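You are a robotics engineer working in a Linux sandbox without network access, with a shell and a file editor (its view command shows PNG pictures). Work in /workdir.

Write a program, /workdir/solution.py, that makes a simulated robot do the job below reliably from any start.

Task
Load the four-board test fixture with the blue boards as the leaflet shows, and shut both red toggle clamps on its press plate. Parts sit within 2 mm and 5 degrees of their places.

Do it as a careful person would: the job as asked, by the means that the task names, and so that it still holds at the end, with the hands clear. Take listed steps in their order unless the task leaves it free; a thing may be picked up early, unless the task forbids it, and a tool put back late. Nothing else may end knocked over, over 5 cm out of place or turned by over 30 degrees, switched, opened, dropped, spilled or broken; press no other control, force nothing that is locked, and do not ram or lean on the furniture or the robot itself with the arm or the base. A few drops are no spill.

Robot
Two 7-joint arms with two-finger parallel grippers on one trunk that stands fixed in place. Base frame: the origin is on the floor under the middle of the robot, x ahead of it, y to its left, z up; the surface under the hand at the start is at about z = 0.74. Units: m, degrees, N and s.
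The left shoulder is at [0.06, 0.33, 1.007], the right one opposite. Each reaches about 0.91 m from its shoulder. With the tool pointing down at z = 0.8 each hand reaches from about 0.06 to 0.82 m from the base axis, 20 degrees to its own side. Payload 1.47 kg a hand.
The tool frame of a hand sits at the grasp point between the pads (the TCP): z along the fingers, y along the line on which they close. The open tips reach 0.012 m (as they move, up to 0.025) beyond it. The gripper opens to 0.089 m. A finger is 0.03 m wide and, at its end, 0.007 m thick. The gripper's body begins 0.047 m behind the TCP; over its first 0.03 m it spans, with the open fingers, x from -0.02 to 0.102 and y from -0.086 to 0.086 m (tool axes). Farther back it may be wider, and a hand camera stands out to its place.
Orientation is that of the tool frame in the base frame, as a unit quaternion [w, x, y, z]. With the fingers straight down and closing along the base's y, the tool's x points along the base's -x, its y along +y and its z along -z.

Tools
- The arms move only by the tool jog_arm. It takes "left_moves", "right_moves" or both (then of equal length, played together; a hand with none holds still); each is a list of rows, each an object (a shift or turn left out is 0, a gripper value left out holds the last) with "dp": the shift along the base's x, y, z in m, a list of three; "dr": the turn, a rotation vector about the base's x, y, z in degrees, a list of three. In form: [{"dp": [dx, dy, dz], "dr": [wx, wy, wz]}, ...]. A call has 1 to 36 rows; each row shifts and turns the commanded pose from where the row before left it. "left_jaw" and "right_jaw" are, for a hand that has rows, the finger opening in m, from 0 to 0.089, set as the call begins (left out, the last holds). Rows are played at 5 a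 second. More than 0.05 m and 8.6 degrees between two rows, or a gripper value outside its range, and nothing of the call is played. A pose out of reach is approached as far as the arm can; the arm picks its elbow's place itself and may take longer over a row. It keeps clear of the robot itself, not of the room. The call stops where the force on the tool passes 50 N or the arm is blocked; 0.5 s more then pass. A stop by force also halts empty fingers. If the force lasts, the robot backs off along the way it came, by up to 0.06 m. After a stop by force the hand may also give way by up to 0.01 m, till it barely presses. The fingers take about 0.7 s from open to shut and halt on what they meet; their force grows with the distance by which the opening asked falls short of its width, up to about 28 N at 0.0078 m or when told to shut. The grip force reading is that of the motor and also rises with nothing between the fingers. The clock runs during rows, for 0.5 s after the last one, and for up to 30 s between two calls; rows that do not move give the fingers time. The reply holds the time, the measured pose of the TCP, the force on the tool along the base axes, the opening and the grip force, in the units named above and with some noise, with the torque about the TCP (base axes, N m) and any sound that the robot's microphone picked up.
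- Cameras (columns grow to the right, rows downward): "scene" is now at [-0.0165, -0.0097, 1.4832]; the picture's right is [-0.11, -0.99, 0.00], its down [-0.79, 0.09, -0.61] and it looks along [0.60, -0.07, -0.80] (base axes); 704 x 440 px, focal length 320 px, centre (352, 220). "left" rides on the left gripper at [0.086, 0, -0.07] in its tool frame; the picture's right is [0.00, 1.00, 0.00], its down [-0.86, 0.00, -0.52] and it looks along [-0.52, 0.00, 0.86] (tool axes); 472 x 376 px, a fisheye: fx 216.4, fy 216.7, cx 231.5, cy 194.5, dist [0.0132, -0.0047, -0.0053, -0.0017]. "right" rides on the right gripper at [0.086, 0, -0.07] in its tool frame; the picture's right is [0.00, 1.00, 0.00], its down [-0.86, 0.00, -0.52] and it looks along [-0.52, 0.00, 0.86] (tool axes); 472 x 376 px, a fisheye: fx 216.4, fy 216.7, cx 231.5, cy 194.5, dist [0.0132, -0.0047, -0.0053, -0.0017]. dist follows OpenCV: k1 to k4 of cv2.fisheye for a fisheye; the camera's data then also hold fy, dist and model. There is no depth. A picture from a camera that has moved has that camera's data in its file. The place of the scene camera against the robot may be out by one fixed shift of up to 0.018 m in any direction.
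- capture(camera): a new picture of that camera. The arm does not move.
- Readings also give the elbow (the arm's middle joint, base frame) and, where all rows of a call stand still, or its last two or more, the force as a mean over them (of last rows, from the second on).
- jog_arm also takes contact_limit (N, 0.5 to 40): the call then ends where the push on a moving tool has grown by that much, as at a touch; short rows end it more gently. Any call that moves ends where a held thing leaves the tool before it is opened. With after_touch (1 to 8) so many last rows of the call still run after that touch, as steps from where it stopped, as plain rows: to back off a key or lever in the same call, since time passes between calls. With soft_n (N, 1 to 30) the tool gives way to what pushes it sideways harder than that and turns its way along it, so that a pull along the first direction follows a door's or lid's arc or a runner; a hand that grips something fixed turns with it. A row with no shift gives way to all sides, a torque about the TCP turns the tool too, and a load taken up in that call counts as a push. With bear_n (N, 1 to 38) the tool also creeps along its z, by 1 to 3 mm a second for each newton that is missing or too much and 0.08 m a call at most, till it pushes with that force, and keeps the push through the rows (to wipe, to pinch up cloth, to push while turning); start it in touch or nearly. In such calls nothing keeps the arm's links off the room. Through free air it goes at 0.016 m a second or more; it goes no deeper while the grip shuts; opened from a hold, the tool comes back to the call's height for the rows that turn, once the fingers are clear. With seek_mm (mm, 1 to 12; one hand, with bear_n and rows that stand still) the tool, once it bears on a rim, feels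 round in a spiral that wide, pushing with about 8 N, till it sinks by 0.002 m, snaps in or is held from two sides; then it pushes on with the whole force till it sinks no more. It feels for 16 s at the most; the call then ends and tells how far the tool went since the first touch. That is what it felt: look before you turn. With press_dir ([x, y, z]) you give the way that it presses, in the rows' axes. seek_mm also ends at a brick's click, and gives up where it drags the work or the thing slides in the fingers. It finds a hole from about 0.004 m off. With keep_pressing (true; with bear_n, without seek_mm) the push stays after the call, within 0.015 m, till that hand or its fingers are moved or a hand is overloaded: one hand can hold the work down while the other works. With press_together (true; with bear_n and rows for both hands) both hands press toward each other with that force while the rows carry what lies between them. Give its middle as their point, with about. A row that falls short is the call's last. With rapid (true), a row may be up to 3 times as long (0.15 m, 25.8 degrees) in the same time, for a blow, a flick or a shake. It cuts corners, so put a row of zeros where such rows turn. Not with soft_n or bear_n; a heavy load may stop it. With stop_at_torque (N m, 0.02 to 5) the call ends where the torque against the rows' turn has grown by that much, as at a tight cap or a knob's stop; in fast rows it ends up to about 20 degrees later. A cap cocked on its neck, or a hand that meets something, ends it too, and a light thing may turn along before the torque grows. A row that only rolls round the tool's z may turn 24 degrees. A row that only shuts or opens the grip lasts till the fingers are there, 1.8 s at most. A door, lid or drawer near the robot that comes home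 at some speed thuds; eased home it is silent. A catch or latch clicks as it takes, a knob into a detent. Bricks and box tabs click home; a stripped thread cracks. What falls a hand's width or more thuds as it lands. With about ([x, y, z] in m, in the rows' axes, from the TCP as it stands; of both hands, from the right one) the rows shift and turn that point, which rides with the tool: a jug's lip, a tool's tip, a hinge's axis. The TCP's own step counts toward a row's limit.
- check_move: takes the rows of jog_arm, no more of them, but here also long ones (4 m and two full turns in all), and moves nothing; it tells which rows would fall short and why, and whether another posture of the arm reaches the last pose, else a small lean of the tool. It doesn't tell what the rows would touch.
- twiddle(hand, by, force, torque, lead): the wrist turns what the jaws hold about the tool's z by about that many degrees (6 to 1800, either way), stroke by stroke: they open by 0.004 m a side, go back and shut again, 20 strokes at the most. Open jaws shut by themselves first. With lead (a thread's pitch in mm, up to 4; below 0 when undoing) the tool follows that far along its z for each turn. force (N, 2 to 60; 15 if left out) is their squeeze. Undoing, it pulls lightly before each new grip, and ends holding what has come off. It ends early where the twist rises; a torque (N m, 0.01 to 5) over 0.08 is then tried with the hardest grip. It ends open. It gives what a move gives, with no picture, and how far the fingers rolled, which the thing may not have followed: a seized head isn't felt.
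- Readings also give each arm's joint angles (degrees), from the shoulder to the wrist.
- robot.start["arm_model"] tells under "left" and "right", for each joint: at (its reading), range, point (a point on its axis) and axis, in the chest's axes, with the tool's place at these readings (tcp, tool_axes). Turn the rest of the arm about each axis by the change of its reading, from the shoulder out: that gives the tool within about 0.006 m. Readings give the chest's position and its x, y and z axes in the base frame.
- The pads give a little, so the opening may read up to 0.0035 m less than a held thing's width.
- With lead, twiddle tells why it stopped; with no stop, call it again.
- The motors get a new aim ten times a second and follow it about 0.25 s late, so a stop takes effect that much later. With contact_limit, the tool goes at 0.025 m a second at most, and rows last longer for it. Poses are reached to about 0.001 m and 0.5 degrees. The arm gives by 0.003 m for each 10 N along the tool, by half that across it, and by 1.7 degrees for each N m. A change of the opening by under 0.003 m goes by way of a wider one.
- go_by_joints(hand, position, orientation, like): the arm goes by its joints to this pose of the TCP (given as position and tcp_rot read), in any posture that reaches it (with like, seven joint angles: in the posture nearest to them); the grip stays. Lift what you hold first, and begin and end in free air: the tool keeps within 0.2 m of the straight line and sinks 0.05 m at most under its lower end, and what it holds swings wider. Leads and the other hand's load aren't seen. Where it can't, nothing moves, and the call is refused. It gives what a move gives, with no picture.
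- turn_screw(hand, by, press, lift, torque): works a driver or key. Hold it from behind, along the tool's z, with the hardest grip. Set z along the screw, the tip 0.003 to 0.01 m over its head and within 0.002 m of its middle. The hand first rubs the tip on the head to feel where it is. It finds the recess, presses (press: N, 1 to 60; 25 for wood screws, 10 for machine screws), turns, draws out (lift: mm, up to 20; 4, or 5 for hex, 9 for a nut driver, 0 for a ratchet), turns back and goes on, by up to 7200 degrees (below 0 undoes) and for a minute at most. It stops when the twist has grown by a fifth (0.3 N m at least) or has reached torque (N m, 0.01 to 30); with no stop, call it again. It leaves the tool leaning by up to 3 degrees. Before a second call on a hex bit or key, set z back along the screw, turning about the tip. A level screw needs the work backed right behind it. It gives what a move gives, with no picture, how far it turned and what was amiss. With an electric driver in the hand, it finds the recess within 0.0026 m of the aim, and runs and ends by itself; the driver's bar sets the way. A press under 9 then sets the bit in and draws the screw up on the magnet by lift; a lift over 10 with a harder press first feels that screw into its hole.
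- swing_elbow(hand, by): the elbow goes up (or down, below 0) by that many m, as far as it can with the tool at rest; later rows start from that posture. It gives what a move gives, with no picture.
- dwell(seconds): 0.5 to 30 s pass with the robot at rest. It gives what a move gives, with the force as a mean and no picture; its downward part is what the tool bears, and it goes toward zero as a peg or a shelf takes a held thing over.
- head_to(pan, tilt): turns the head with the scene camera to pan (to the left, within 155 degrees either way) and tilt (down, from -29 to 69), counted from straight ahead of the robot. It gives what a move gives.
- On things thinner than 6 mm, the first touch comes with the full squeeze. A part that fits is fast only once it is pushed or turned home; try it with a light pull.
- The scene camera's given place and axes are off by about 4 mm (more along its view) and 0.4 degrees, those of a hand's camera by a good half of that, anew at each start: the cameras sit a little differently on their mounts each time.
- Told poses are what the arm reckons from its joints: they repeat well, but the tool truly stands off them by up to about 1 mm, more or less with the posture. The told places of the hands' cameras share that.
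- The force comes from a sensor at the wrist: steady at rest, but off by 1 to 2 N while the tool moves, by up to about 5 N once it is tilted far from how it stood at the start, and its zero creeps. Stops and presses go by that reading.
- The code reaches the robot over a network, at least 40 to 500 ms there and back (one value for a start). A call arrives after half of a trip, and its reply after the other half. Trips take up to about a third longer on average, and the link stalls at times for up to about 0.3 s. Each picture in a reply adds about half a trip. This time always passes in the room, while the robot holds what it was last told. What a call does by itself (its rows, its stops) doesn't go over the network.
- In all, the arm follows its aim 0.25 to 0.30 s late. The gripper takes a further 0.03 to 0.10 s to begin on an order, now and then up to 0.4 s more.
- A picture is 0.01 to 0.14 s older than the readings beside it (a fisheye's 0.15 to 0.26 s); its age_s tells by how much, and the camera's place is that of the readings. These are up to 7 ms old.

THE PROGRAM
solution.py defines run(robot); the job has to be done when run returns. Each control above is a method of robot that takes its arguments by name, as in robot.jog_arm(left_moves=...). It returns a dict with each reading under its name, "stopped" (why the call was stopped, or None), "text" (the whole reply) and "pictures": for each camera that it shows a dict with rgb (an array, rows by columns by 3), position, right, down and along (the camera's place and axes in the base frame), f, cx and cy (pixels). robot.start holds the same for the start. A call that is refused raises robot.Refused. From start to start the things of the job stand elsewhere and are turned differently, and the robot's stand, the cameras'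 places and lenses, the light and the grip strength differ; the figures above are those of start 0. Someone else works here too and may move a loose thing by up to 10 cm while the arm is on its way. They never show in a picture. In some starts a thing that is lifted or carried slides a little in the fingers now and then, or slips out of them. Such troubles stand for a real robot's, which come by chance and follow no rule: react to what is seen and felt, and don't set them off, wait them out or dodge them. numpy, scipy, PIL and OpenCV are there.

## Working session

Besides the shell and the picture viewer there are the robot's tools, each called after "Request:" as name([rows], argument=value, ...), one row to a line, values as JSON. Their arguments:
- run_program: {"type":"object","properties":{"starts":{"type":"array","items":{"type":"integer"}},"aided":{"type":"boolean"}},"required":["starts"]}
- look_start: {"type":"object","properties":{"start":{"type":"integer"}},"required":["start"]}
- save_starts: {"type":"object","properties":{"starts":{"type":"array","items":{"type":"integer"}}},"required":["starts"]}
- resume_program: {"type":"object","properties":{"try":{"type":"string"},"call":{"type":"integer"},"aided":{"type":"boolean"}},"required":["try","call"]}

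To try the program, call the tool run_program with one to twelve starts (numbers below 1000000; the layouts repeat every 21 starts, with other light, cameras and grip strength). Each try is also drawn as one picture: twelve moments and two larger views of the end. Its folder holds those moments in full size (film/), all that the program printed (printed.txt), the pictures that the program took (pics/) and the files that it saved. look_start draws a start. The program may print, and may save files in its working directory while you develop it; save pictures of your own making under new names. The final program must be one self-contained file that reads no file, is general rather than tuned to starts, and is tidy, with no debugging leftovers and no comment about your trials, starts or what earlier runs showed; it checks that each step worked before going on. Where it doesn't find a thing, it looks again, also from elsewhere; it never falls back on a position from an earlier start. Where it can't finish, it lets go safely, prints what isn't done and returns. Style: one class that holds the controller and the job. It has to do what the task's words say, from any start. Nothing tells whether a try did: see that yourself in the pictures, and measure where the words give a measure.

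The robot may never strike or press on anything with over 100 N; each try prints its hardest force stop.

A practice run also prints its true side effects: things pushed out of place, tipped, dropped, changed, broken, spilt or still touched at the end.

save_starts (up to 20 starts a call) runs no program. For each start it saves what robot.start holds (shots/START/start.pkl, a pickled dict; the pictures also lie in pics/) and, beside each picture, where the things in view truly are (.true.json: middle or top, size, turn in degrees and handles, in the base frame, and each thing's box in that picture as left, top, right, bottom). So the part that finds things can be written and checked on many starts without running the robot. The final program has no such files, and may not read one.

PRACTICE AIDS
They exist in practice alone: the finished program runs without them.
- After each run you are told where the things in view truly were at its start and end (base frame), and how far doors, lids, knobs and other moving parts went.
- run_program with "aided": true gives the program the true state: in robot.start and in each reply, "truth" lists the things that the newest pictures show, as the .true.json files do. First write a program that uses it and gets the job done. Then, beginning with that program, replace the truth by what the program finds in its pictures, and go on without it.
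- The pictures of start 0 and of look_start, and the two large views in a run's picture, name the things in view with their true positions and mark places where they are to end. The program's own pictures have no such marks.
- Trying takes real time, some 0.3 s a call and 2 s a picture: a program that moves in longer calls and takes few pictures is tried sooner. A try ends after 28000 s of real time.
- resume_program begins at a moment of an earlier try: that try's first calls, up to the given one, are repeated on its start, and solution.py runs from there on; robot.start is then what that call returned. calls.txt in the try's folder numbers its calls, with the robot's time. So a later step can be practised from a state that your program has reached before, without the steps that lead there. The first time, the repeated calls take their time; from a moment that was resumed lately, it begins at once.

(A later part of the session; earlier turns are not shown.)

View /workdir/pics/m.png

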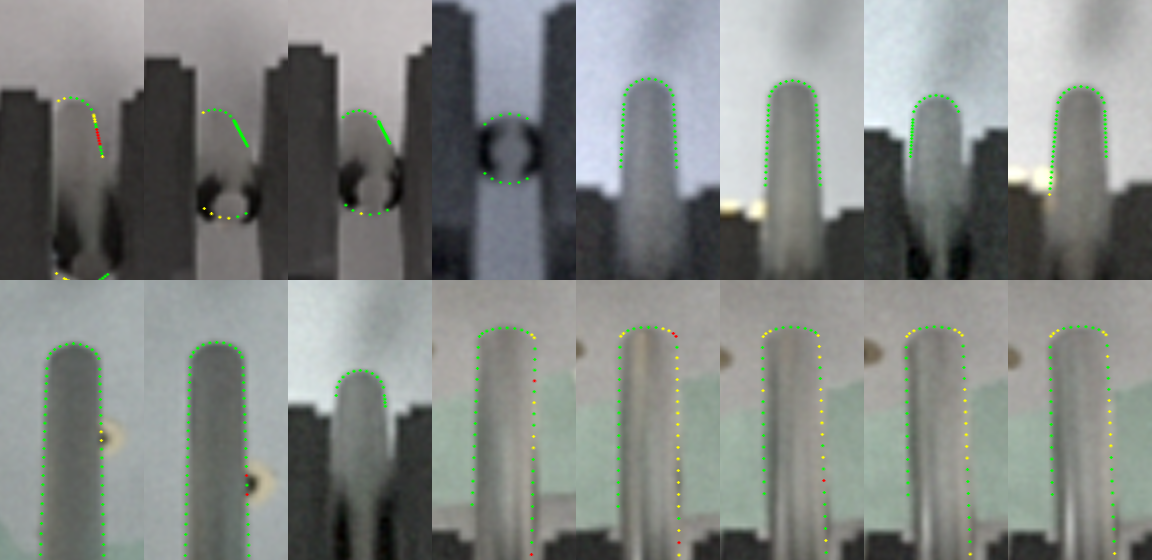

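```bash
cd /workdir && ls && wc -l src/*.py && cat dev/build.sh && cat dev/debug.py && cat dev/log.sh
```

```text
dev
pics
runs
shots
solution.py
src
src_v1
src_v2
src_v3
start0
  114 src/a_geom.py
  207 src/b_vision.py
  182 src/c_models.py
  216 src/d_arm.py
  164 src/e_find.py
  987 src/f_job.py
 1870 total
#!/bin/bash
cd /workdir
if [ "$1" = final ]; then cat src/*.py > solution.py; else cat src/*.py dev/debug.py $1 > solution.py; fi
python -c "import ast;ast.parse(open('solution.py').read())" && wc -l solution.py


# ================================================================== development hooks
import pickle as _pk, time as _tm, traceback as _tb
np.set_printoptions(precision=4, suppress=True, linewidth=200)
_fit, _settle = fit, settle
_L = SimpleNamespace(n=0, calls=0, quiet=0, fits=[], file=open('log.txt', 'w'))
_print = print


def log(*a):
    _print(*a, file=_L.file, flush=True)


def print(*a):
    log(*a)
    _print(f'#{_L.calls}', *a)



def _show(f):
    return f'{np.round(f[:3, 3] * 1e3, 1)} yaw {heading(f):.2f} lean {lean(f):.2f}'


def _note(model, found, views, blockers, before):
    ns = [getattr(v, 'n', -1) for v in views]
    d = inverse(before) @ found.frame
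    log(f'      fit {model.name} v{ns} q{found.quality:.2f} n{found.count} {_show(found.frame)} moved {np.round(d[:3, 3] * 1e3, 1)} {np.round(rotation_between(np.eye(4), d), 1)}')
    _L.fits.append((model.name, ns, found.frame, found.quality, list(blockers)))


def fit(model, frame, views, freedom, reaches=(4, 3, 2, 1.5), blockers=(), mount_freedom=None):
    found = _fit(model, frame, views, freedom, reaches, blockers, mount_freedom)
    if not _L.quiet and model is not LEVER:
        _note(model, found, views, blockers, frame)
        if mount_freedom:
            log('      mount', np.round(found.mount[:3, 3] * 1e3, 2), np.round(rotation_between(np.eye(4), found.mount), 2))
    return found


def settle(model, guesses, views, radius, freedom, blockers=(), *a, **k):
    _L.quiet += 1
    found = _settle(model, guesses, views, radius, freedom, blockers, *a, **k)
    _L.quiet -= 1
    _note(model, found, views, blockers, min(guesses, key=lambda g: gap(g, found.frame)[1]))
    return found


class Debug(FixtureLoader):
    def call(self, control, **a):
        reply = super().call(control, **a)
        _L.calls += 1
        if control != 'capture':
            h = self.hand or a.get('hand', 'left')
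            rows = a.get(h + '_moves', [])
            opts = {k: v for k, v in a.items() if 'moves' not in k and k not in ('position', 'orientation', 'like')}
            log(f"  #{_L.calls} t{reply['time']:.1f} {control[:3]} {h[0]} r{len(rows)} {opts} -> {np.round(np.array(reply[h + '_position']) * 1e3, 1)} w{reply[h + '_grip_width'] * 1e3:.1f} F{reply[h + '_contact_force']} j{np.round(reply[h + '_joint angles']).astype(int)}"
                  + (f" STOP {reply['stopped']}" if reply['stopped'] else '')
                  + ''.join(f' {k}={v}' for k, v in reply.items() if k not in self.robot.start and k not in ('stopped', 'truth') and not any(w in k for w in ('torque', 'mean force', 'allow'))))
        return reply

    def play(self, poses, jaw=None, **k):
        r = super().play(poses, jaw, **k)
        if not r:
            log(f'      off {np.round((self.tool()[:3, 3] - poses[-1][:3, 3]) * 1e3, 1)} {np.round(rotation_between(poses[-1], self.tool()), 1)}')
        return r

    def view_of(self, camera, picture):
        view = super().view_of(camera, picture)
        _L.n += 1
        view.n = _L.n
        log(f'  #{_L.calls} picture v{view.n} {camera}')
        _pk.dump(dict(picture=picture, camera=camera, mount=self.mounts[camera], blockers=view.blockers, tool=self.tool(camera) if camera != 'scene' else None,
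                      truth=self.readings.get('truth'), held=self.held and (self.held.model.name, self.held.in_hand), fixture=self.fixture, things=[(t.model.name, t.frame, t.seat) for t in self.things]), open(f'v{view.n:03d}.pkl', 'wb'))
        return view

    def plan(self, thing, goals, entry):
        t = _tm.process_time()
        p = super().plan(thing, goals, entry)
        log(f'    plan {thing.model.name} at {_show(thing.frame)}:', p and f'{p.hand} cost {p.cost:.2f} lean {180 - lean(p.take):.0f}/{180 - lean(p.give):.0f} w {p.grasp.width} goal {p.goal}', f'{_tm.process_time() - t:.1f}s')
        return p


def _name(x):
    x = getattr(x, 'thing', x); x = getattr(x, 'model', x)
    return getattr(x, 'name', x if isinstance(x, (str, int)) else '')


def _traced(name):
    def method(self, *a, **k):
        log(f'== {name}', *[_name(x) for x in a[:1]], f'(call {_L.calls})')
        return getattr(FixtureLoader, name)(self, *a, **k)
    setattr(Debug, name, method)


for _n in ('calibrate', 'search', 'pick', 'place', 'release', 'shut', 'install', 'put_down', 'lay', 'shift_nearer', 'shift_to', 'inspect', 'held_by_bush', 'search_post', 'examine_post', 'look_at_post_end', 'make_room', 'look_again'):
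    if hasattr(FixtureLoader, _n):
        _traced(_n)


def run(robot):
    try:
        Debug(robot).run()
    except Exception:
        print(_tb.format_exc())
    _pk.dump(_L.fits, open('fits.pkl', 'wb'))
    print('cpu', _tm.process_time())
#!/bin/bash
# log.sh RUN [from] [to]
sed 's/ \(left\|right\) joints allow.*//; s/ left_mean force.*//; s/STOP stopped in row \([0-9]*\) ([a-z]* hand): /STOP r\1 /' $(ls /workdir/runs/$1*/log.txt /workdir/runs/$1*/printed.txt 2>/dev/null | head -1) | grep -v '^      off' | grep -v '    plan' | awk -v a=${2:-0} -v b=${3:-9999} '/^  #[0-9]+/{n=substr($1,2)+0} n>=a&&n<=b' | sed 's/ j\[[-0-9 ]*\]//; s/  */ /g' | cut -c1-${W:-150}
```

```bash
cd /workdir && cat src/a_geom.py src/b_vision.py src/c_models.py
```

```text
from types import SimpleNamespace

import cv2
import numpy as np
from scipy import ndimage
from scipy.spatial.transform import Rotation

# ------------------------------------------------------------------ poses and boxes

UP = np.array([0.0, 0.0, 1.0])


def pose(position=(0, 0, 0), rotation=None):
    result = np.eye(4)
    result[:3, 3] = position
    if rotation is not None:
        result[:3, :3] = rotation
    return result


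def turn(axis, degrees):
    return pose(rotation=Rotation.from_euler(axis, degrees, degrees=True).as_matrix())


def shift(x=0.0, y=0.0, z=0.0):
    return pose((x, y, z))


def twist(six):
    return pose(six[:3], Rotation.from_rotvec(six[3:]).as_matrix())


def inverse(frame):
    return pose(-frame[:3, :3].T @ frame[:3, 3], frame[:3, :3].T)


def apply(frame, points):
    return np.asarray(points) @ frame[:3, :3].T + frame[:3, 3]


def unit(vectors):
    return vectors / (np.linalg.norm(vectors, axis=-1, keepdims=True) + 1e-12)


def rotation_between(start, end):
    """Rotation vector in the base frame, in degrees."""
    return np.degrees(Rotation.from_matrix(end[:3, :3] @ start[:3, :3].T).as_rotvec())


def gap(a, b):
    """Distance and angle between two poses."""
    return np.linalg.norm(a[:3, 3] - b[:3, 3]), np.linalg.norm(rotation_between(a, b))


def blend(a, b, part):
    spin = Rotation.from_rotvec(np.radians(rotation_between(a, b)) * part).as_matrix()
    return pose(a[:3, 3] + (b[:3, 3] - a[:3, 3]) * part, spin @ a[:3, :3])


def heading(frame):
    return np.degrees(np.arctan2(frame[1, 0], frame[0, 0]))


def lean(frame):
    return np.degrees(np.arccos(np.clip(frame[2, 2], -1, 1)))


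def box(x, y, z):
    """A box as (pose, half sizes), from its span along each axis; one number n means -n to n."""
    spans = np.array([(-s, s) if np.isscalar(s) else sorted(s) for s in (x, y, z)], float)
    return pose(spans.mean(1)), (spans[:, 1] - spans[:, 0]) / 2


def placed(frame, boxes, grow=0.0):
    return [(frame @ middle, half + grow) for middle, half in boxes]


def hidden(points, eye, boxes):
    """Which points are hidden from the eye by one of the boxes."""
    result = np.zeros(len(points), bool)
    for middle, half in boxes:
        into = inverse(middle)
        start = apply(into, points)
        way = apply(into, eye) - start
        way[np.abs(way) < 1e-9] = 1e-9
        low, high = (-half - start) / way, (half - start) / way
        enter, leave = np.minimum(low, high).max(1), np.maximum(low, high).min(1)
        result |= (np.maximum(enter, 0) + 0.004 < np.minimum(leave, 1))
    return result


# ------------------------------------------------------------------ the gripper

def finger_reach(width):
    """How far the finger tips stand beyond the TCP at this opening."""
    return 0.0252 - 2.1 * max(width - 0.01, 0) ** 2


def finger_boxes(width):
    tip, inner, boxes = finger_reach(width), width / 2, []
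    for side in (-1, 1):
        boxes += [box(0.015, (side * inner, side * (inner + 0.007)), (tip - 0.042, tip)),
                  box(0.010, (side * inner, side * (inner + 0.0135)), (tip - 0.05, tip - 0.009)),
                  box(0.016, (side * inner, side * (inner + 0.026)), (tip - 0.08, tip - 0.04)),
                  box(0.008, (side * inner, side * (0.055 + 0.36 * width)), (tip - 0.1, tip - 0.052))]
    return boxes


PALM = [box((-0.024, 0.030), 0.052, (-0.10, -0.047))]
WRIST = [box(0.04, 0.052, (-0.16, -0.10)), box((-0.06, -0.03), 0.017, (-0.125, -0.08)),
         box((0.07, 0.11), 0.014, (-0.102, -0.066)), box((0.03, 0.075), 0.006, (-0.13, -0.085)),
         box(0.055, 0.055, (-0.30, -0.16))]
DOWN = turn('y', 180)
CAMERA = pose((0.086, 0, -0.07)) @ turn('y', -31.1) @ turn('z', 90)


# ------------------------------------------------------------------ pictures

def make_view(picture, mount=np.eye(4), blockers=()):
    """A picture with its camera; mount corrects the camera's told place."""
    left, _, right = np.linalg.svd(np.array([picture[k] for k in ('right', 'down', 'along')], float).T)
    told = pose(picture['position'], left @ right)
    rgb = np.asarray(picture['rgb'], np.float32)
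    rows, columns = rgb.shape[:2]
    level = np.median(rgb[rows // 8:rows * 2 // 3, columns // 5:-columns // 5].mean(2))
    return SimpleNamespace(
        told=told, frame=told @ mount, rgb=rgb / max(level, 30.0), blockers=list(blockers),
        focal=np.array([picture['f'], picture.get('fy', picture['f'])], float),
        centre=np.array([picture['cx'], picture['cy']], float), dist=picture.get('dist'))


def lens_gain(view, angle):
    return 1 + np.polyval(list(view.dist[::-1]) + [0], angle * angle)


def project(view, points, frame=None):
    local = apply(inverse(view.frame if frame is None else frame), points)
    if view.dist is None:
        return view.centre + view.focal * local[..., :2] / np.maximum(local[..., 2:], 1e-6)
    radius = np.linalg.norm(local[..., :2], axis=-1, keepdims=True) + 1e-12
    angle = np.minimum(np.arctan2(radius, local[..., 2:]), 1.4)
    return view.centre + view.focal * local[..., :2] * angle * lens_gain(view, angle) / radius


def in_picture(view, pixels, border=6):
    size = np.array(view.rgb.shape[1::-1])
    inside = np.all((pixels > border) & (pixels < size - 1 - border), -1)
    if view.dist is not None:
        inside &= np.linalg.norm(pixels - view.centre, axis=-1) < size[0] / 2 - 4 - border
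    return inside


def in_sight(view, points, blockers=()):
    return in_picture(view, project(view, points)) & ~hidden(points, view.frame[:3, 3], [*view.blockers, *blockers])


def sample(image, pixels):
    flat = pixels.reshape(-1, 2).astype(np.float32)
    rows = np.resize(flat, (len(flat) // 1000 + 1, 1000, 2))
    values = cv2.remap(image, rows, None, cv2.INTER_LINEAR, borderMode=cv2.BORDER_REPLICATE)
    return values.reshape(-1, image.shape[2])[:len(flat)].reshape(*pixels.shape[:-1], -1)


# ------------------------------------------------------------------ edge models
# An edge is a row of: point, tangent, the normals of its two faces, the colour weights by which its inner side
# stands out (zero: any change of colour), and whether it shows only as an outline of its body.

def line(start, end, face, outward, colour, outline=False, spacing=0.004):
    start, end = np.array(start, float), np.array(end, float)
    count = max(2, int(round(np.linalg.norm(end - start) / spacing)))
    points = start + np.outer((np.arange(count) + 0.75) / (count + 0.5), end - start)
    rest = np.r_[unit(end - start), face, outward, colour, outline]
    return np.c_[points, np.tile(rest, (count, 1))]


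def rectangle(x, y, z, colour, spacing=0.004, facing=1):
    middle, half = box(x, y, (z, z))
    corners = middle[:3, 3] + half * np.array([(-1, -1, 0), (1, -1, 0), (1, 1, 0), (-1, 1, 0), (-1, -1, 0)])
    return np.vstack([line(a, b, facing * UP, np.cross(unit(b - a), UP), colour, False, spacing)
                      for a, b in zip(corners, corners[1:])])


def circle(x, y, z, radius, colour, count=12, facing=1):
    angles = np.arange(count) * 2 * np.pi / count
    outward = np.c_[np.cos(angles), np.sin(angles), np.zeros(count)]
    return np.c_[(x, y, z) + radius * outward, np.cross(UP, outward), np.tile(facing * UP, (count, 1)), outward,
                 np.tile(np.r_[colour, 0], (count, 1))]


def outline(body, colour, spacing=0.004):
    """The twelve edges of a box, each of which counts where it bounds the box in the picture."""
    middle, half = body
    edges, axes = [], np.eye(3)
    for along in range(3):
        for first in (-1, 1):
            for second in (-1, 1):
                a, b = first * axes[along - 1], second * axes[along - 2]
                at, reach = middle[:3, 3] + (a + b) * half, axes[along] * half
                edges.append(line(at - reach, at + reach, a, b, colour, True, spacing))
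    return np.vstack(edges)


def turned(profile, colour, facets=24):
    """The edges of a body turned about z, from its radii and heights; each counts where it bounds the body."""
    corners = np.array([(radius, 0, height) for radius, height in profile])
    faces = unit(np.cross((0, 1, 0), np.diff(corners, axis=0)))
    half = turn('z', 180 / facets)[:3, :3]
    edges = [line(a, b, half @ face, face @ half, colour, True, 0.002)
             for a, b, face in zip(corners[1:-2], corners[2:-1], faces[1:])]
    edges += [[np.r_[corner, 0, 1, 0, a, b, colour, True]] for corner, a, b in zip(corners[1:-1], faces, faces[1:])]
    edges = np.vstack(edges)
    return np.vstack([np.c_[apply(turn('z', angle), edges[:, :12].reshape(-1, 4, 3)).reshape(-1, 12), edges[:, 12:]]
                      for angle in np.arange(facets) * 360 / facets])


def visible_edges(model, frame, view, blockers=()):
    """The model's edges that show in the view: their rows, pixels and outward directions in the picture."""
    eye = apply(inverse(frame), view.frame[:3, 3])
    edges = model.edges(eye) if callable(model.edges) else model.edges
    toward = unit(eye - edges[:, :3])
    first, second = (toward * edges[:, 6:9]).sum(1), (toward * edges[:, 9:12]).sum(1)
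    edges = edges[np.where(edges[:, 15] > 0, first * second < 0, first > 0.15)]
    edges = edges[~hidden(edges[:, :3], eye, model.solids)]
    edges = edges[in_sight(view, apply(frame, edges[:, :3]), blockers)]
    points = edges[:, :3]
    pixels = project(view, apply(frame, points))
    along = unit(project(view, apply(frame, points + 1e-4 * edges[:, 3:6])) - pixels)
    outward = edges[:, 9:12] + edges[:, 6:9] * edges[:, 15:]
    across = along[:, ::-1] * (1, -1)
    side = ((project(view, apply(frame, points + 1e-4 * outward)) - pixels) * across).sum(1)
    return edges, pixels, across * np.sign(side)[:, None]


def contrast(change, colour):
    """How strongly a change of colour from inside to outside fits an edge's weights."""
    return np.where(colour.any(-1), -(change * colour).sum(-1), 2.5 * np.linalg.norm(change, axis=-1))


def match_edges(model, frame, view, reach, blockers=()):
    """Looks across each visible edge for its place in the picture."""
    edges, pixels, across = visible_edges(model, frame, view, blockers)
    if not len(edges):
        return SimpleNamespace(view=view, points=edges[:, :3], pixels=pixels, across=across, strength=np.zeros(0))
    steps = np.arange(-reach - 3, reach + 3.01, 0.5)
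    spots = pixels[:, None] + steps[:, None] * across[:, None]
    sideways = across[:, None, ::-1] * (1, -1)
    profile = np.mean([sample(view.rgb, spots + s * sideways) for s in (-1, 0, 1)], 0)
    change = ndimage.gaussian_filter1d(profile, 1.4, axis=1, order=1, mode='nearest') * 6
    response = contrast(change, edges[:, None, 12:15])
    peak = (response >= np.roll(response, 1, 1)) & (response >= np.roll(response, -1, 1)) & (np.abs(steps) <= reach)
    merit = np.where(peak, np.minimum(response, 1.5) * np.exp(-0.5 * (steps / reach) ** 2), 0)
    best, row = np.clip(merit.argmax(1), 1, len(steps) - 2), np.arange(len(edges))
    before, at, after = (response[row, best + k] for k in (-1, 0, 1))
    offset = steps[best] + 0.25 * np.clip((after - before) / np.maximum(2 * at - before - after, 1e-6), -1, 1)
    return SimpleNamespace(view=view, points=edges[:, :3], pixels=pixels + offset[:, None] * across, across=across,
                           strength=np.where(merit.max(1) > 0, at, 0))


def fit(model, frame, views, freedom, reaches=(4, 3, 2, 1.5), blockers=(), mount_freedom=None):
    """Moves the model till its edges lie on those of the pictures.

    freedom is the doubt about the first guess along and about the model's axes (m, degrees). With mount_freedom
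    the camera's mount is fitted too. quality is the share of the visible edges that were found in place.
    """
    doubt = np.array([*freedom, *(mount_freedom or ())], float).reshape(-1, 3)
    doubt[1::2] = np.radians(doubt[1::2])
    doubt = doubt.ravel()
    state, starts = np.zeros(len(doubt)), [view.frame for view in views]

    def unpack(x):
        x = x * doubt
        return frame @ twist(x[:6]), twist(x[6:]) if mount_freedom else np.eye(4)

    def misses(x):
        moved, mount = unpack(x)
        return np.concatenate([((project(m.view, apply(moved, m.points), start @ mount) - m.pixels) * m.across).sum(1)
                               for m, start in zip(matches, starts)])

    for reach in reaches:
        moved, mount = unpack(state)
        matches = [match_edges(model, moved, SimpleNamespace(**{**vars(view), 'frame': view.frame @ mount}), reach,
                               blockers) for view in views]
        strength = np.concatenate([m.strength for m in matches])
        if len(strength) < 12:
            return SimpleNamespace(frame=frame, mount=np.eye(4), quality=0.0, count=0)
        trust = np.clip((strength - 0.1) / 0.5, 0, 1)
        miss = misses(state)
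        slope = np.array([(misses(state + 1e-3 * e) - miss) / 1e-3 for e in np.eye(len(state))]).T
        step = np.zeros(len(state))
        for width in (reach, reach / 2, reach / 3, reach / 4, reach / 4):
            weight = trust / (1 + ((miss + slope @ step) / width) ** 2) ** 2
            step = -np.linalg.solve(slope.T @ (slope * weight[:, None]) + np.eye(len(state)),
                                    slope.T @ (weight * miss) + state)
        state = state + step
    found = (np.abs(misses(state)) < 0.8) & (strength > 0.2)
    moved, mount = unpack(state)
    return SimpleNamespace(frame=moved, mount=mount, quality=found.mean(), count=int(found.sum()))


def sweep(model, frames, views, radius, blockers=()):
    """Slides each of the poses over the bench within the radius; gives (score, pose), the best first."""
    per_pixel = min(np.linalg.norm(v.frame[:3, 3] - frames[0][:3, 3]) / v.focal[0] for v in views)
    ticks = np.linspace(-radius, radius, 2 * min(int(np.ceil(radius / (2 * per_pixel))), 10) + 1)
    moves = np.stack(np.meshgrid(ticks, ticks), -1).reshape(-1, 2)
    blur = max(1.3, 0.6 * (ticks[1] - ticks[0]) / per_pixel)
    slopes = [np.dstack(np.gradient(cv2.GaussianBlur(v.rgb, (0, 0), blur), axis=(1, 0))) * 2.5 * blur for v in views]
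    results = []
    for frame in frames:
        total, count = np.zeros(len(moves)), 20
        for view, slope in zip(views, slopes):
            edges, pixels, across = visible_edges(model, frame, view, blockers)
            if not len(edges):
                continue
            points = apply(frame, edges[:, :3])
            drift = np.stack([(project(view, points + 1e-3 * e) - pixels) / 1e-3 for e in np.eye(3)[:2]])
            spots = pixels + np.tensordot(moves, drift, 1)
            change = (sample(slope[..., :3], spots) * across[:, :1] + sample(slope[..., 3:], spots) * across[:, 1:])
            total += np.clip(contrast(change, edges[:, 12:15]), -0.6, 0.6).sum(1)
            count += len(edges)
        results.append((total.max() / count, shift(*moves[total.argmax()]) @ frame))
    return sorted(results, key=lambda result: -result[0])


# ------------------------------------------------------------------ the parts
# Each part has x along its length, y toward the back of the fixture and its origin in the middle of its underside;
# the fixture's origin is in the middle of its top.

LIGHT, BLUE, BROWN, GOLD, CLEAR, GREY, RED, ANY = np.array(
    [(0.8, 0.8, 0.8), (-1.5, -1.5, 3), (3, -3, 0), (2, 2, -4), (0, -7, 7), (4, -3, 0), (3, -1.5, -1.5), (0, 0, 0)], float)
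DARK = -LIGHT
SIDES = (-1, 1)
BENCH_HEIGHT, FIXTURE_HEIGHT = 0.74, 0.042
FIXTURE_TOP = BENCH_HEIGHT + FIXTURE_HEIGHT
BUSHES = [(side * 0.106, 0.052) for side in SIDES]
SLOTS = [(side * 0.052, row * 0.031) for row in (1, -1) for side in SIDES]
SLOT_HEIGHT = 0.011
POST_LENGTH, BUSH_DEPTH = 0.0725, 0.0175
END_FOR_END = shift(z=POST_LENGTH) @ turn('x', 180)
SOCKETS = [shift(side * 0.025, 0, 0.004) for side in SIDES]
CLAMP_PIVOT, CLAMP_OPEN = (0.135, 0.045), 58.0


def grasps(roll, width, opening, low, high, tilts, cost=0.0):
    """Ways to pinch an upright body in a part's middle between two heights, as tool poses in the part's frame."""
    pad = np.array([(x, 0, finger_reach(width) - z) for x in np.linspace(-0.015, 0.015, 31)
                    for z in np.linspace(0, 0.04, 41)])
    result = []
    for side in (0, 180):
        for tilt in tilts:
            spin = turn('z', roll + side) @ turn('y', 180 + tilt)
            touch = apply(spin, pad)
            rise = low - touch[:, 2].min()
            x, y, _ = touch[touch[:, 2] + rise < high].mean(0)
            result.append(SimpleNamespace(tool=shift(-x, -y, rise) @ spin, width=width, opening=opening, cost=cost))
    return result


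def fixture_model():
    edges = [rectangle((x - 0.002, x + 0.002), (y - 0.002, y + 0.002), 0, GOLD, 0.01)[::2]
             for x in 0.008 * (np.arange(16) - 7.5) for y in (-0.008, 0, 0.008)]
    edges.append(rectangle(0.1588, 0.0838, 0, GREY, 0.008))
    solids = []
    for side, (x, y) in zip(SIDES, BUSHES):
        inner, outer, half, top = side * 0.1236, side * 0.162, 0.0197, 0.0375
        solids += [box((inner, outer), half, (0, top)), box((inner, side * 0.21), 0.012, (top, 0.11))]
        edges += [circle(x, y, 0, 0.009, GOLD, 16), circle(x, y, 0, 0.0048, DARK, 16),
                  line((inner, -half, 0), (inner, half, 0), (-side, 0, 0), -UP, DARK, True)]
        for end in SIDES:
            foot, face = (inner, end * half, 0), (0, end, 0)
            edges += [line(foot, (inner, end * half, top), (-side, 0, 0), face, DARK, True),
                      line(foot, (side * 0.155, end * half, 0), face, -UP, DARK, True)]
    return SimpleNamespace(name='fixture', edges=np.vstack(edges), solids=solids)


def leaflet_model():
    slope = turn('x', -30)
    face, rise = -slope[:3, 1], slope[:3, 2]
    corners = [np.array([side * 0.21, 0, 0.005]) for side in SIDES]
    edges = [line(*corners, face, -rise, LIGHT, False, 0.01)]
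    edges += [line(corner, corner + 0.17 * rise, face, (side, 0, 0), LIGHT, False, 0.005)
              for side, corner in zip(SIDES, corners)]
    return SimpleNamespace(name='leaflet', edges=np.vstack(edges), solids=[],
                           bulk=placed(shift(z=0.005) @ slope, [box(0.213, (-0.002, 0.1), (-0.006, 0.31))]))


def holder_model():
    body = box(0.045, 0.016, (0, 0.0192))
    posts = [box((side * 0.019, side * 0.031), 0.006, (0, 0.077)) for side in SIDES]
    return SimpleNamespace(name='post holder', edges=outline(body, DARK), solids=[body] + posts, count=1, mark=0.015,
                           bulk=[body, box(0.061, 0.009, (0, 0.006))], turns=range(0, 180, 6))


def post_along(middle, way):
    """The pose of a post with its middle here and its tip this way; its x points down as far as it can."""
    across = unit(np.cross(way, (1e-6, 0, -1)))
    return pose(middle - way * POST_LENGTH / 2, np.c_[np.cross(across, way), across, way])


def post_middle(frame):
    return apply(frame, POST_LENGTH / 2 * UP)


def post_model():
    edges = turned([(0, 0.0004), (0.0048, 0.0004), (0.0048, 0.066), (0.0022, POST_LENGTH), (0, POST_LENGTH)], ANY)
    lying = post_along(0.005 * UP, np.array([1.0, 0, 0]))
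    sideways = {-0.03: [0], -0.015: (0, 15, 30), 0.0: (0, 15, 30), 0.021: (0, 15, 30, 38, 45), 0.03: [0]}
    flat = [(shift(x), grasp) for x, tilts in sideways.items()
            for grasp in grasps(0, 0.01, 0.028, 0.0013, 0.006, tilts, cost=1 + 20 * abs(x))]
    flat += [(shift(y=y), grasp) for y, tilts in ((-0.01, [0]), (0, range(-30, 31, 15)), (0.01, [0]))
             for grasp in grasps(90, POST_LENGTH, 0.087, 0.0013, 0.0075, tilts, cost=2.5)]
    for offset, grasp in flat:
        grasp.tool = inverse(lying) @ offset @ grasp.tool
    return SimpleNamespace(
        name='guide post', edges=edges, solids=[], bulk=[box(0.005, 0.005, (0, POST_LENGTH))], count=2,
        grasps=grasps(0, 0.010, 0.026, 0.043, 0.068, range(-48, 49, 6))[:17] + [grasp for _, grasp in flat],
        spins=[turn('z', angle) for angle in range(0, 360, 15)], rests=[shift(), lying],
        seats=[shift(x, y, -BUSH_DEPTH) for x, y in BUSHES], entry=[(0, 0, BUSH_DEPTH + 0.03), (0, 0, BUSH_DEPTH + 0.021)])


def nest_model():
    grip = box(0.0055, 0.0253, (0.005, 0.025))
    edges = [rectangle(0.12, 0.07, 0.005, BROWN, 0.008), outline(grip, 0.5 * DARK - 0.7 * BROWN),
             rectangle(0.0202, (-0.067, -0.057), 0.005, LIGHT)]
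    edges += [circle(x, y, 0.005, 0.0051, -BROWN, 16) for x, y in BUSHES]
    edges += [circle(x + i * 0.029, y + j * 0.016, SLOT_HEIGHT, 0.00415, LIGHT)
              for x, y in SLOTS for i in SIDES for j in SIDES]
    return SimpleNamespace(
        name='probe nest', edges=np.vstack(edges), solids=[grip], count=1, mark=0.018, turns=range(0, 360, 4),
        bulk=[box(0.12, 0.07, (0, 0.005)), box(0.085, 0.051, (0.005, SLOT_HEIGHT)), grip],
        grasps=grasps(90, 0.011, 0.022, 0.009, 0.025, range(-35, 36, 5)), spins=[shift()], rests=[shift()],
        seats=[shift()], entry=[(0, -0.11, 0.068), (0, 0, 0.068)])


def board_model():
    card = box(0.035, 0.022, (0, 0.0016))
    relay, plug = box(0.0119, 0.008, (0.0016, 0.0173)), box(0.0201, (0.0136, 0.0206), (0.0016, 0.0075))
    edges = [rectangle(0.035, 0.022, 0.0016, BLUE, 0.003), outline(relay, 0.5 * DARK - 0.7 * BLUE, 0.003),
             rectangle(0.0201, (0.0136, 0.0206), 0.0075, LIGHT, 0.003)]
    for side in SIDES:
        edges += [circle(side * 0.029, -0.016, 0.0016, 0.0039, 0.6 * GOLD, 16),
                  circle(side * 0.029, -0.016, 0.0016, 0.0022, 1.5 * DARK, 10)]
    tilts = range(-42, 43, 7)
    return SimpleNamespace(
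        name='board', edges=np.vstack(edges), solids=[relay, plug], count=4, mark=0.003, turns=range(0, 360, 10),
        bulk=[card, plug, relay], spins=[shift()], rests=[shift()],
        grasps=grasps(0, 0.016, 0.028, 0.0096, 0.0173, tilts) + grasps(90, 0.0238, 0.036, 0.0096, 0.0173, tilts),
        seats=[shift(x, y, SLOT_HEIGHT) for x, y in SLOTS], entry=[(0, 0, 0.02), (0, 0, 0.011)])


def plate_model():
    sheet, bar = box(0.1198, 0.0698, (0.027, 0.035)), box(0.0444, 0.0067, (0.0518, 0.0637))
    stems = [box((side * 0.0337, side * 0.0445), 0.0062, (0.035, 0.0518)) for side in SIDES]
    screws = [(side * 0.108, y) for side in SIDES for y in (-0.0558, 0.028)]
    legs = [box((x - 0.004, x + 0.004), (y - 0.004, y + 0.004), (0, 0.027)) for x, y in screws]
    edges = [outline(sheet, CLEAR, 0.008), outline(bar, DARK)] + [outline(stem, DARK) for stem in stems]
    edges += [circle(x, y, 0.0358, 0.0036, ANY, 10) for x, y in screws]
    edges += [circle(x, y, 0.035, 0.00585, ANY, 12) for x, y in BUSHES]
    edges += [circle(x + side * 0.022, y - 0.003, 0.027, 0.0037, 1.5 * LIGHT, 10) for x, y in SLOTS for side in SIDES]
    return SimpleNamespace(
        name='press plate', edges=np.vstack(edges), solids=[bar] + stems, count=1, mark=0.055, turns=range(0, 360, 4),
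        bulk=[sheet, box(0.078, 0.038, (0.0076, 0.027)), *legs, *stems, bar],
        grasps=grasps(0, 0.0134, 0.034, 0.041, 0.0637, range(-35, 36, 5)), spins=[shift()], rests=[shift()],
        seats=[shift(z=0.005)], entry=[(0, -0.11, 0.035), (0, 0, 0.035)])


def lever_model():
    """The red grip of a clamp, with z from its pivot to its end."""
    def edges(eye):
        toward = unit(eye * (1, 1, 0))
        sideways = np.cross(UP, toward)
        return np.vstack([line(0.0068 * side * sideways + 0.05 * UP, 0.0072 * side * sideways + 0.074 * UP, toward,
                               side * sideways, RED, False, 0.002) for side in SIDES])

    return SimpleNamespace(name='clamp lever', edges=edges, solids=[], bulk=[box(0.007, 0.007, (0, 0.081))],
                           grasps=grasps(0, 0.013, 0.032, 0.056, 0.08, range(-50, 51, 10)))


FIXTURE, LEAFLET, HOLDER, LEVER = fixture_model(), leaflet_model(), holder_model(), lever_model()
PARTS = POST, NEST, BOARD, PLATE = post_model(), nest_model(), board_model(), plate_model()


def lever_frame(side, angle):
    """The pose of a clamp's lever in the fixture's frame, opened by this angle."""
    return turn('z', 90 - 90 * side) @ shift(CLAMP_PIVOT[0], 0, CLAMP_PIVOT[1]) @ turn('y', angle)


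def clamp_boxes(side, shut):
    """The clamp without its lever."""
    base = [box((0.1236, 0.162), 0.0197, (0, 0.0375)), box((0.128, 0.158), 0.009, (0.0375, 0.064))]
    if shut:
        bar = [box((0.096, 0.15), 0.006, (0.052, 0.064)), box((0.1, 0.116), 0.008, (0.04, 0.078))]
    else:
        bar = [box((0.139, 0.151), 0.006, (0.05, 0.107)), box((0.122, 0.168), 0.008, (0.087, 0.103))]
    return placed(turn('z', 90 - 90 * side), base + bar)


BENCH = box(0.61, (-0.445, 0.35), (-0.2, -FIXTURE_HEIGHT))
BODY = box(0.163, 0.088, (-FIXTURE_HEIGHT, 0))
RACK = box(0.2, (-0.157, -0.107), (-FIXTURE_HEIGHT, -0.033))
LOAD_SPACE = box(0.125, 0.078, (0, 0.1))
FENCE_DISTANCE = 0.61
FENCE, WALL = box((FENCE_DISTANCE, 0.7), 1, 1), box(1, (0.36, 0.5), 1)
STATION = [BENCH, BODY, RACK, FENCE, WALL, box(0.182, 0.012, (-FIXTURE_HEIGHT, -0.035))]
```

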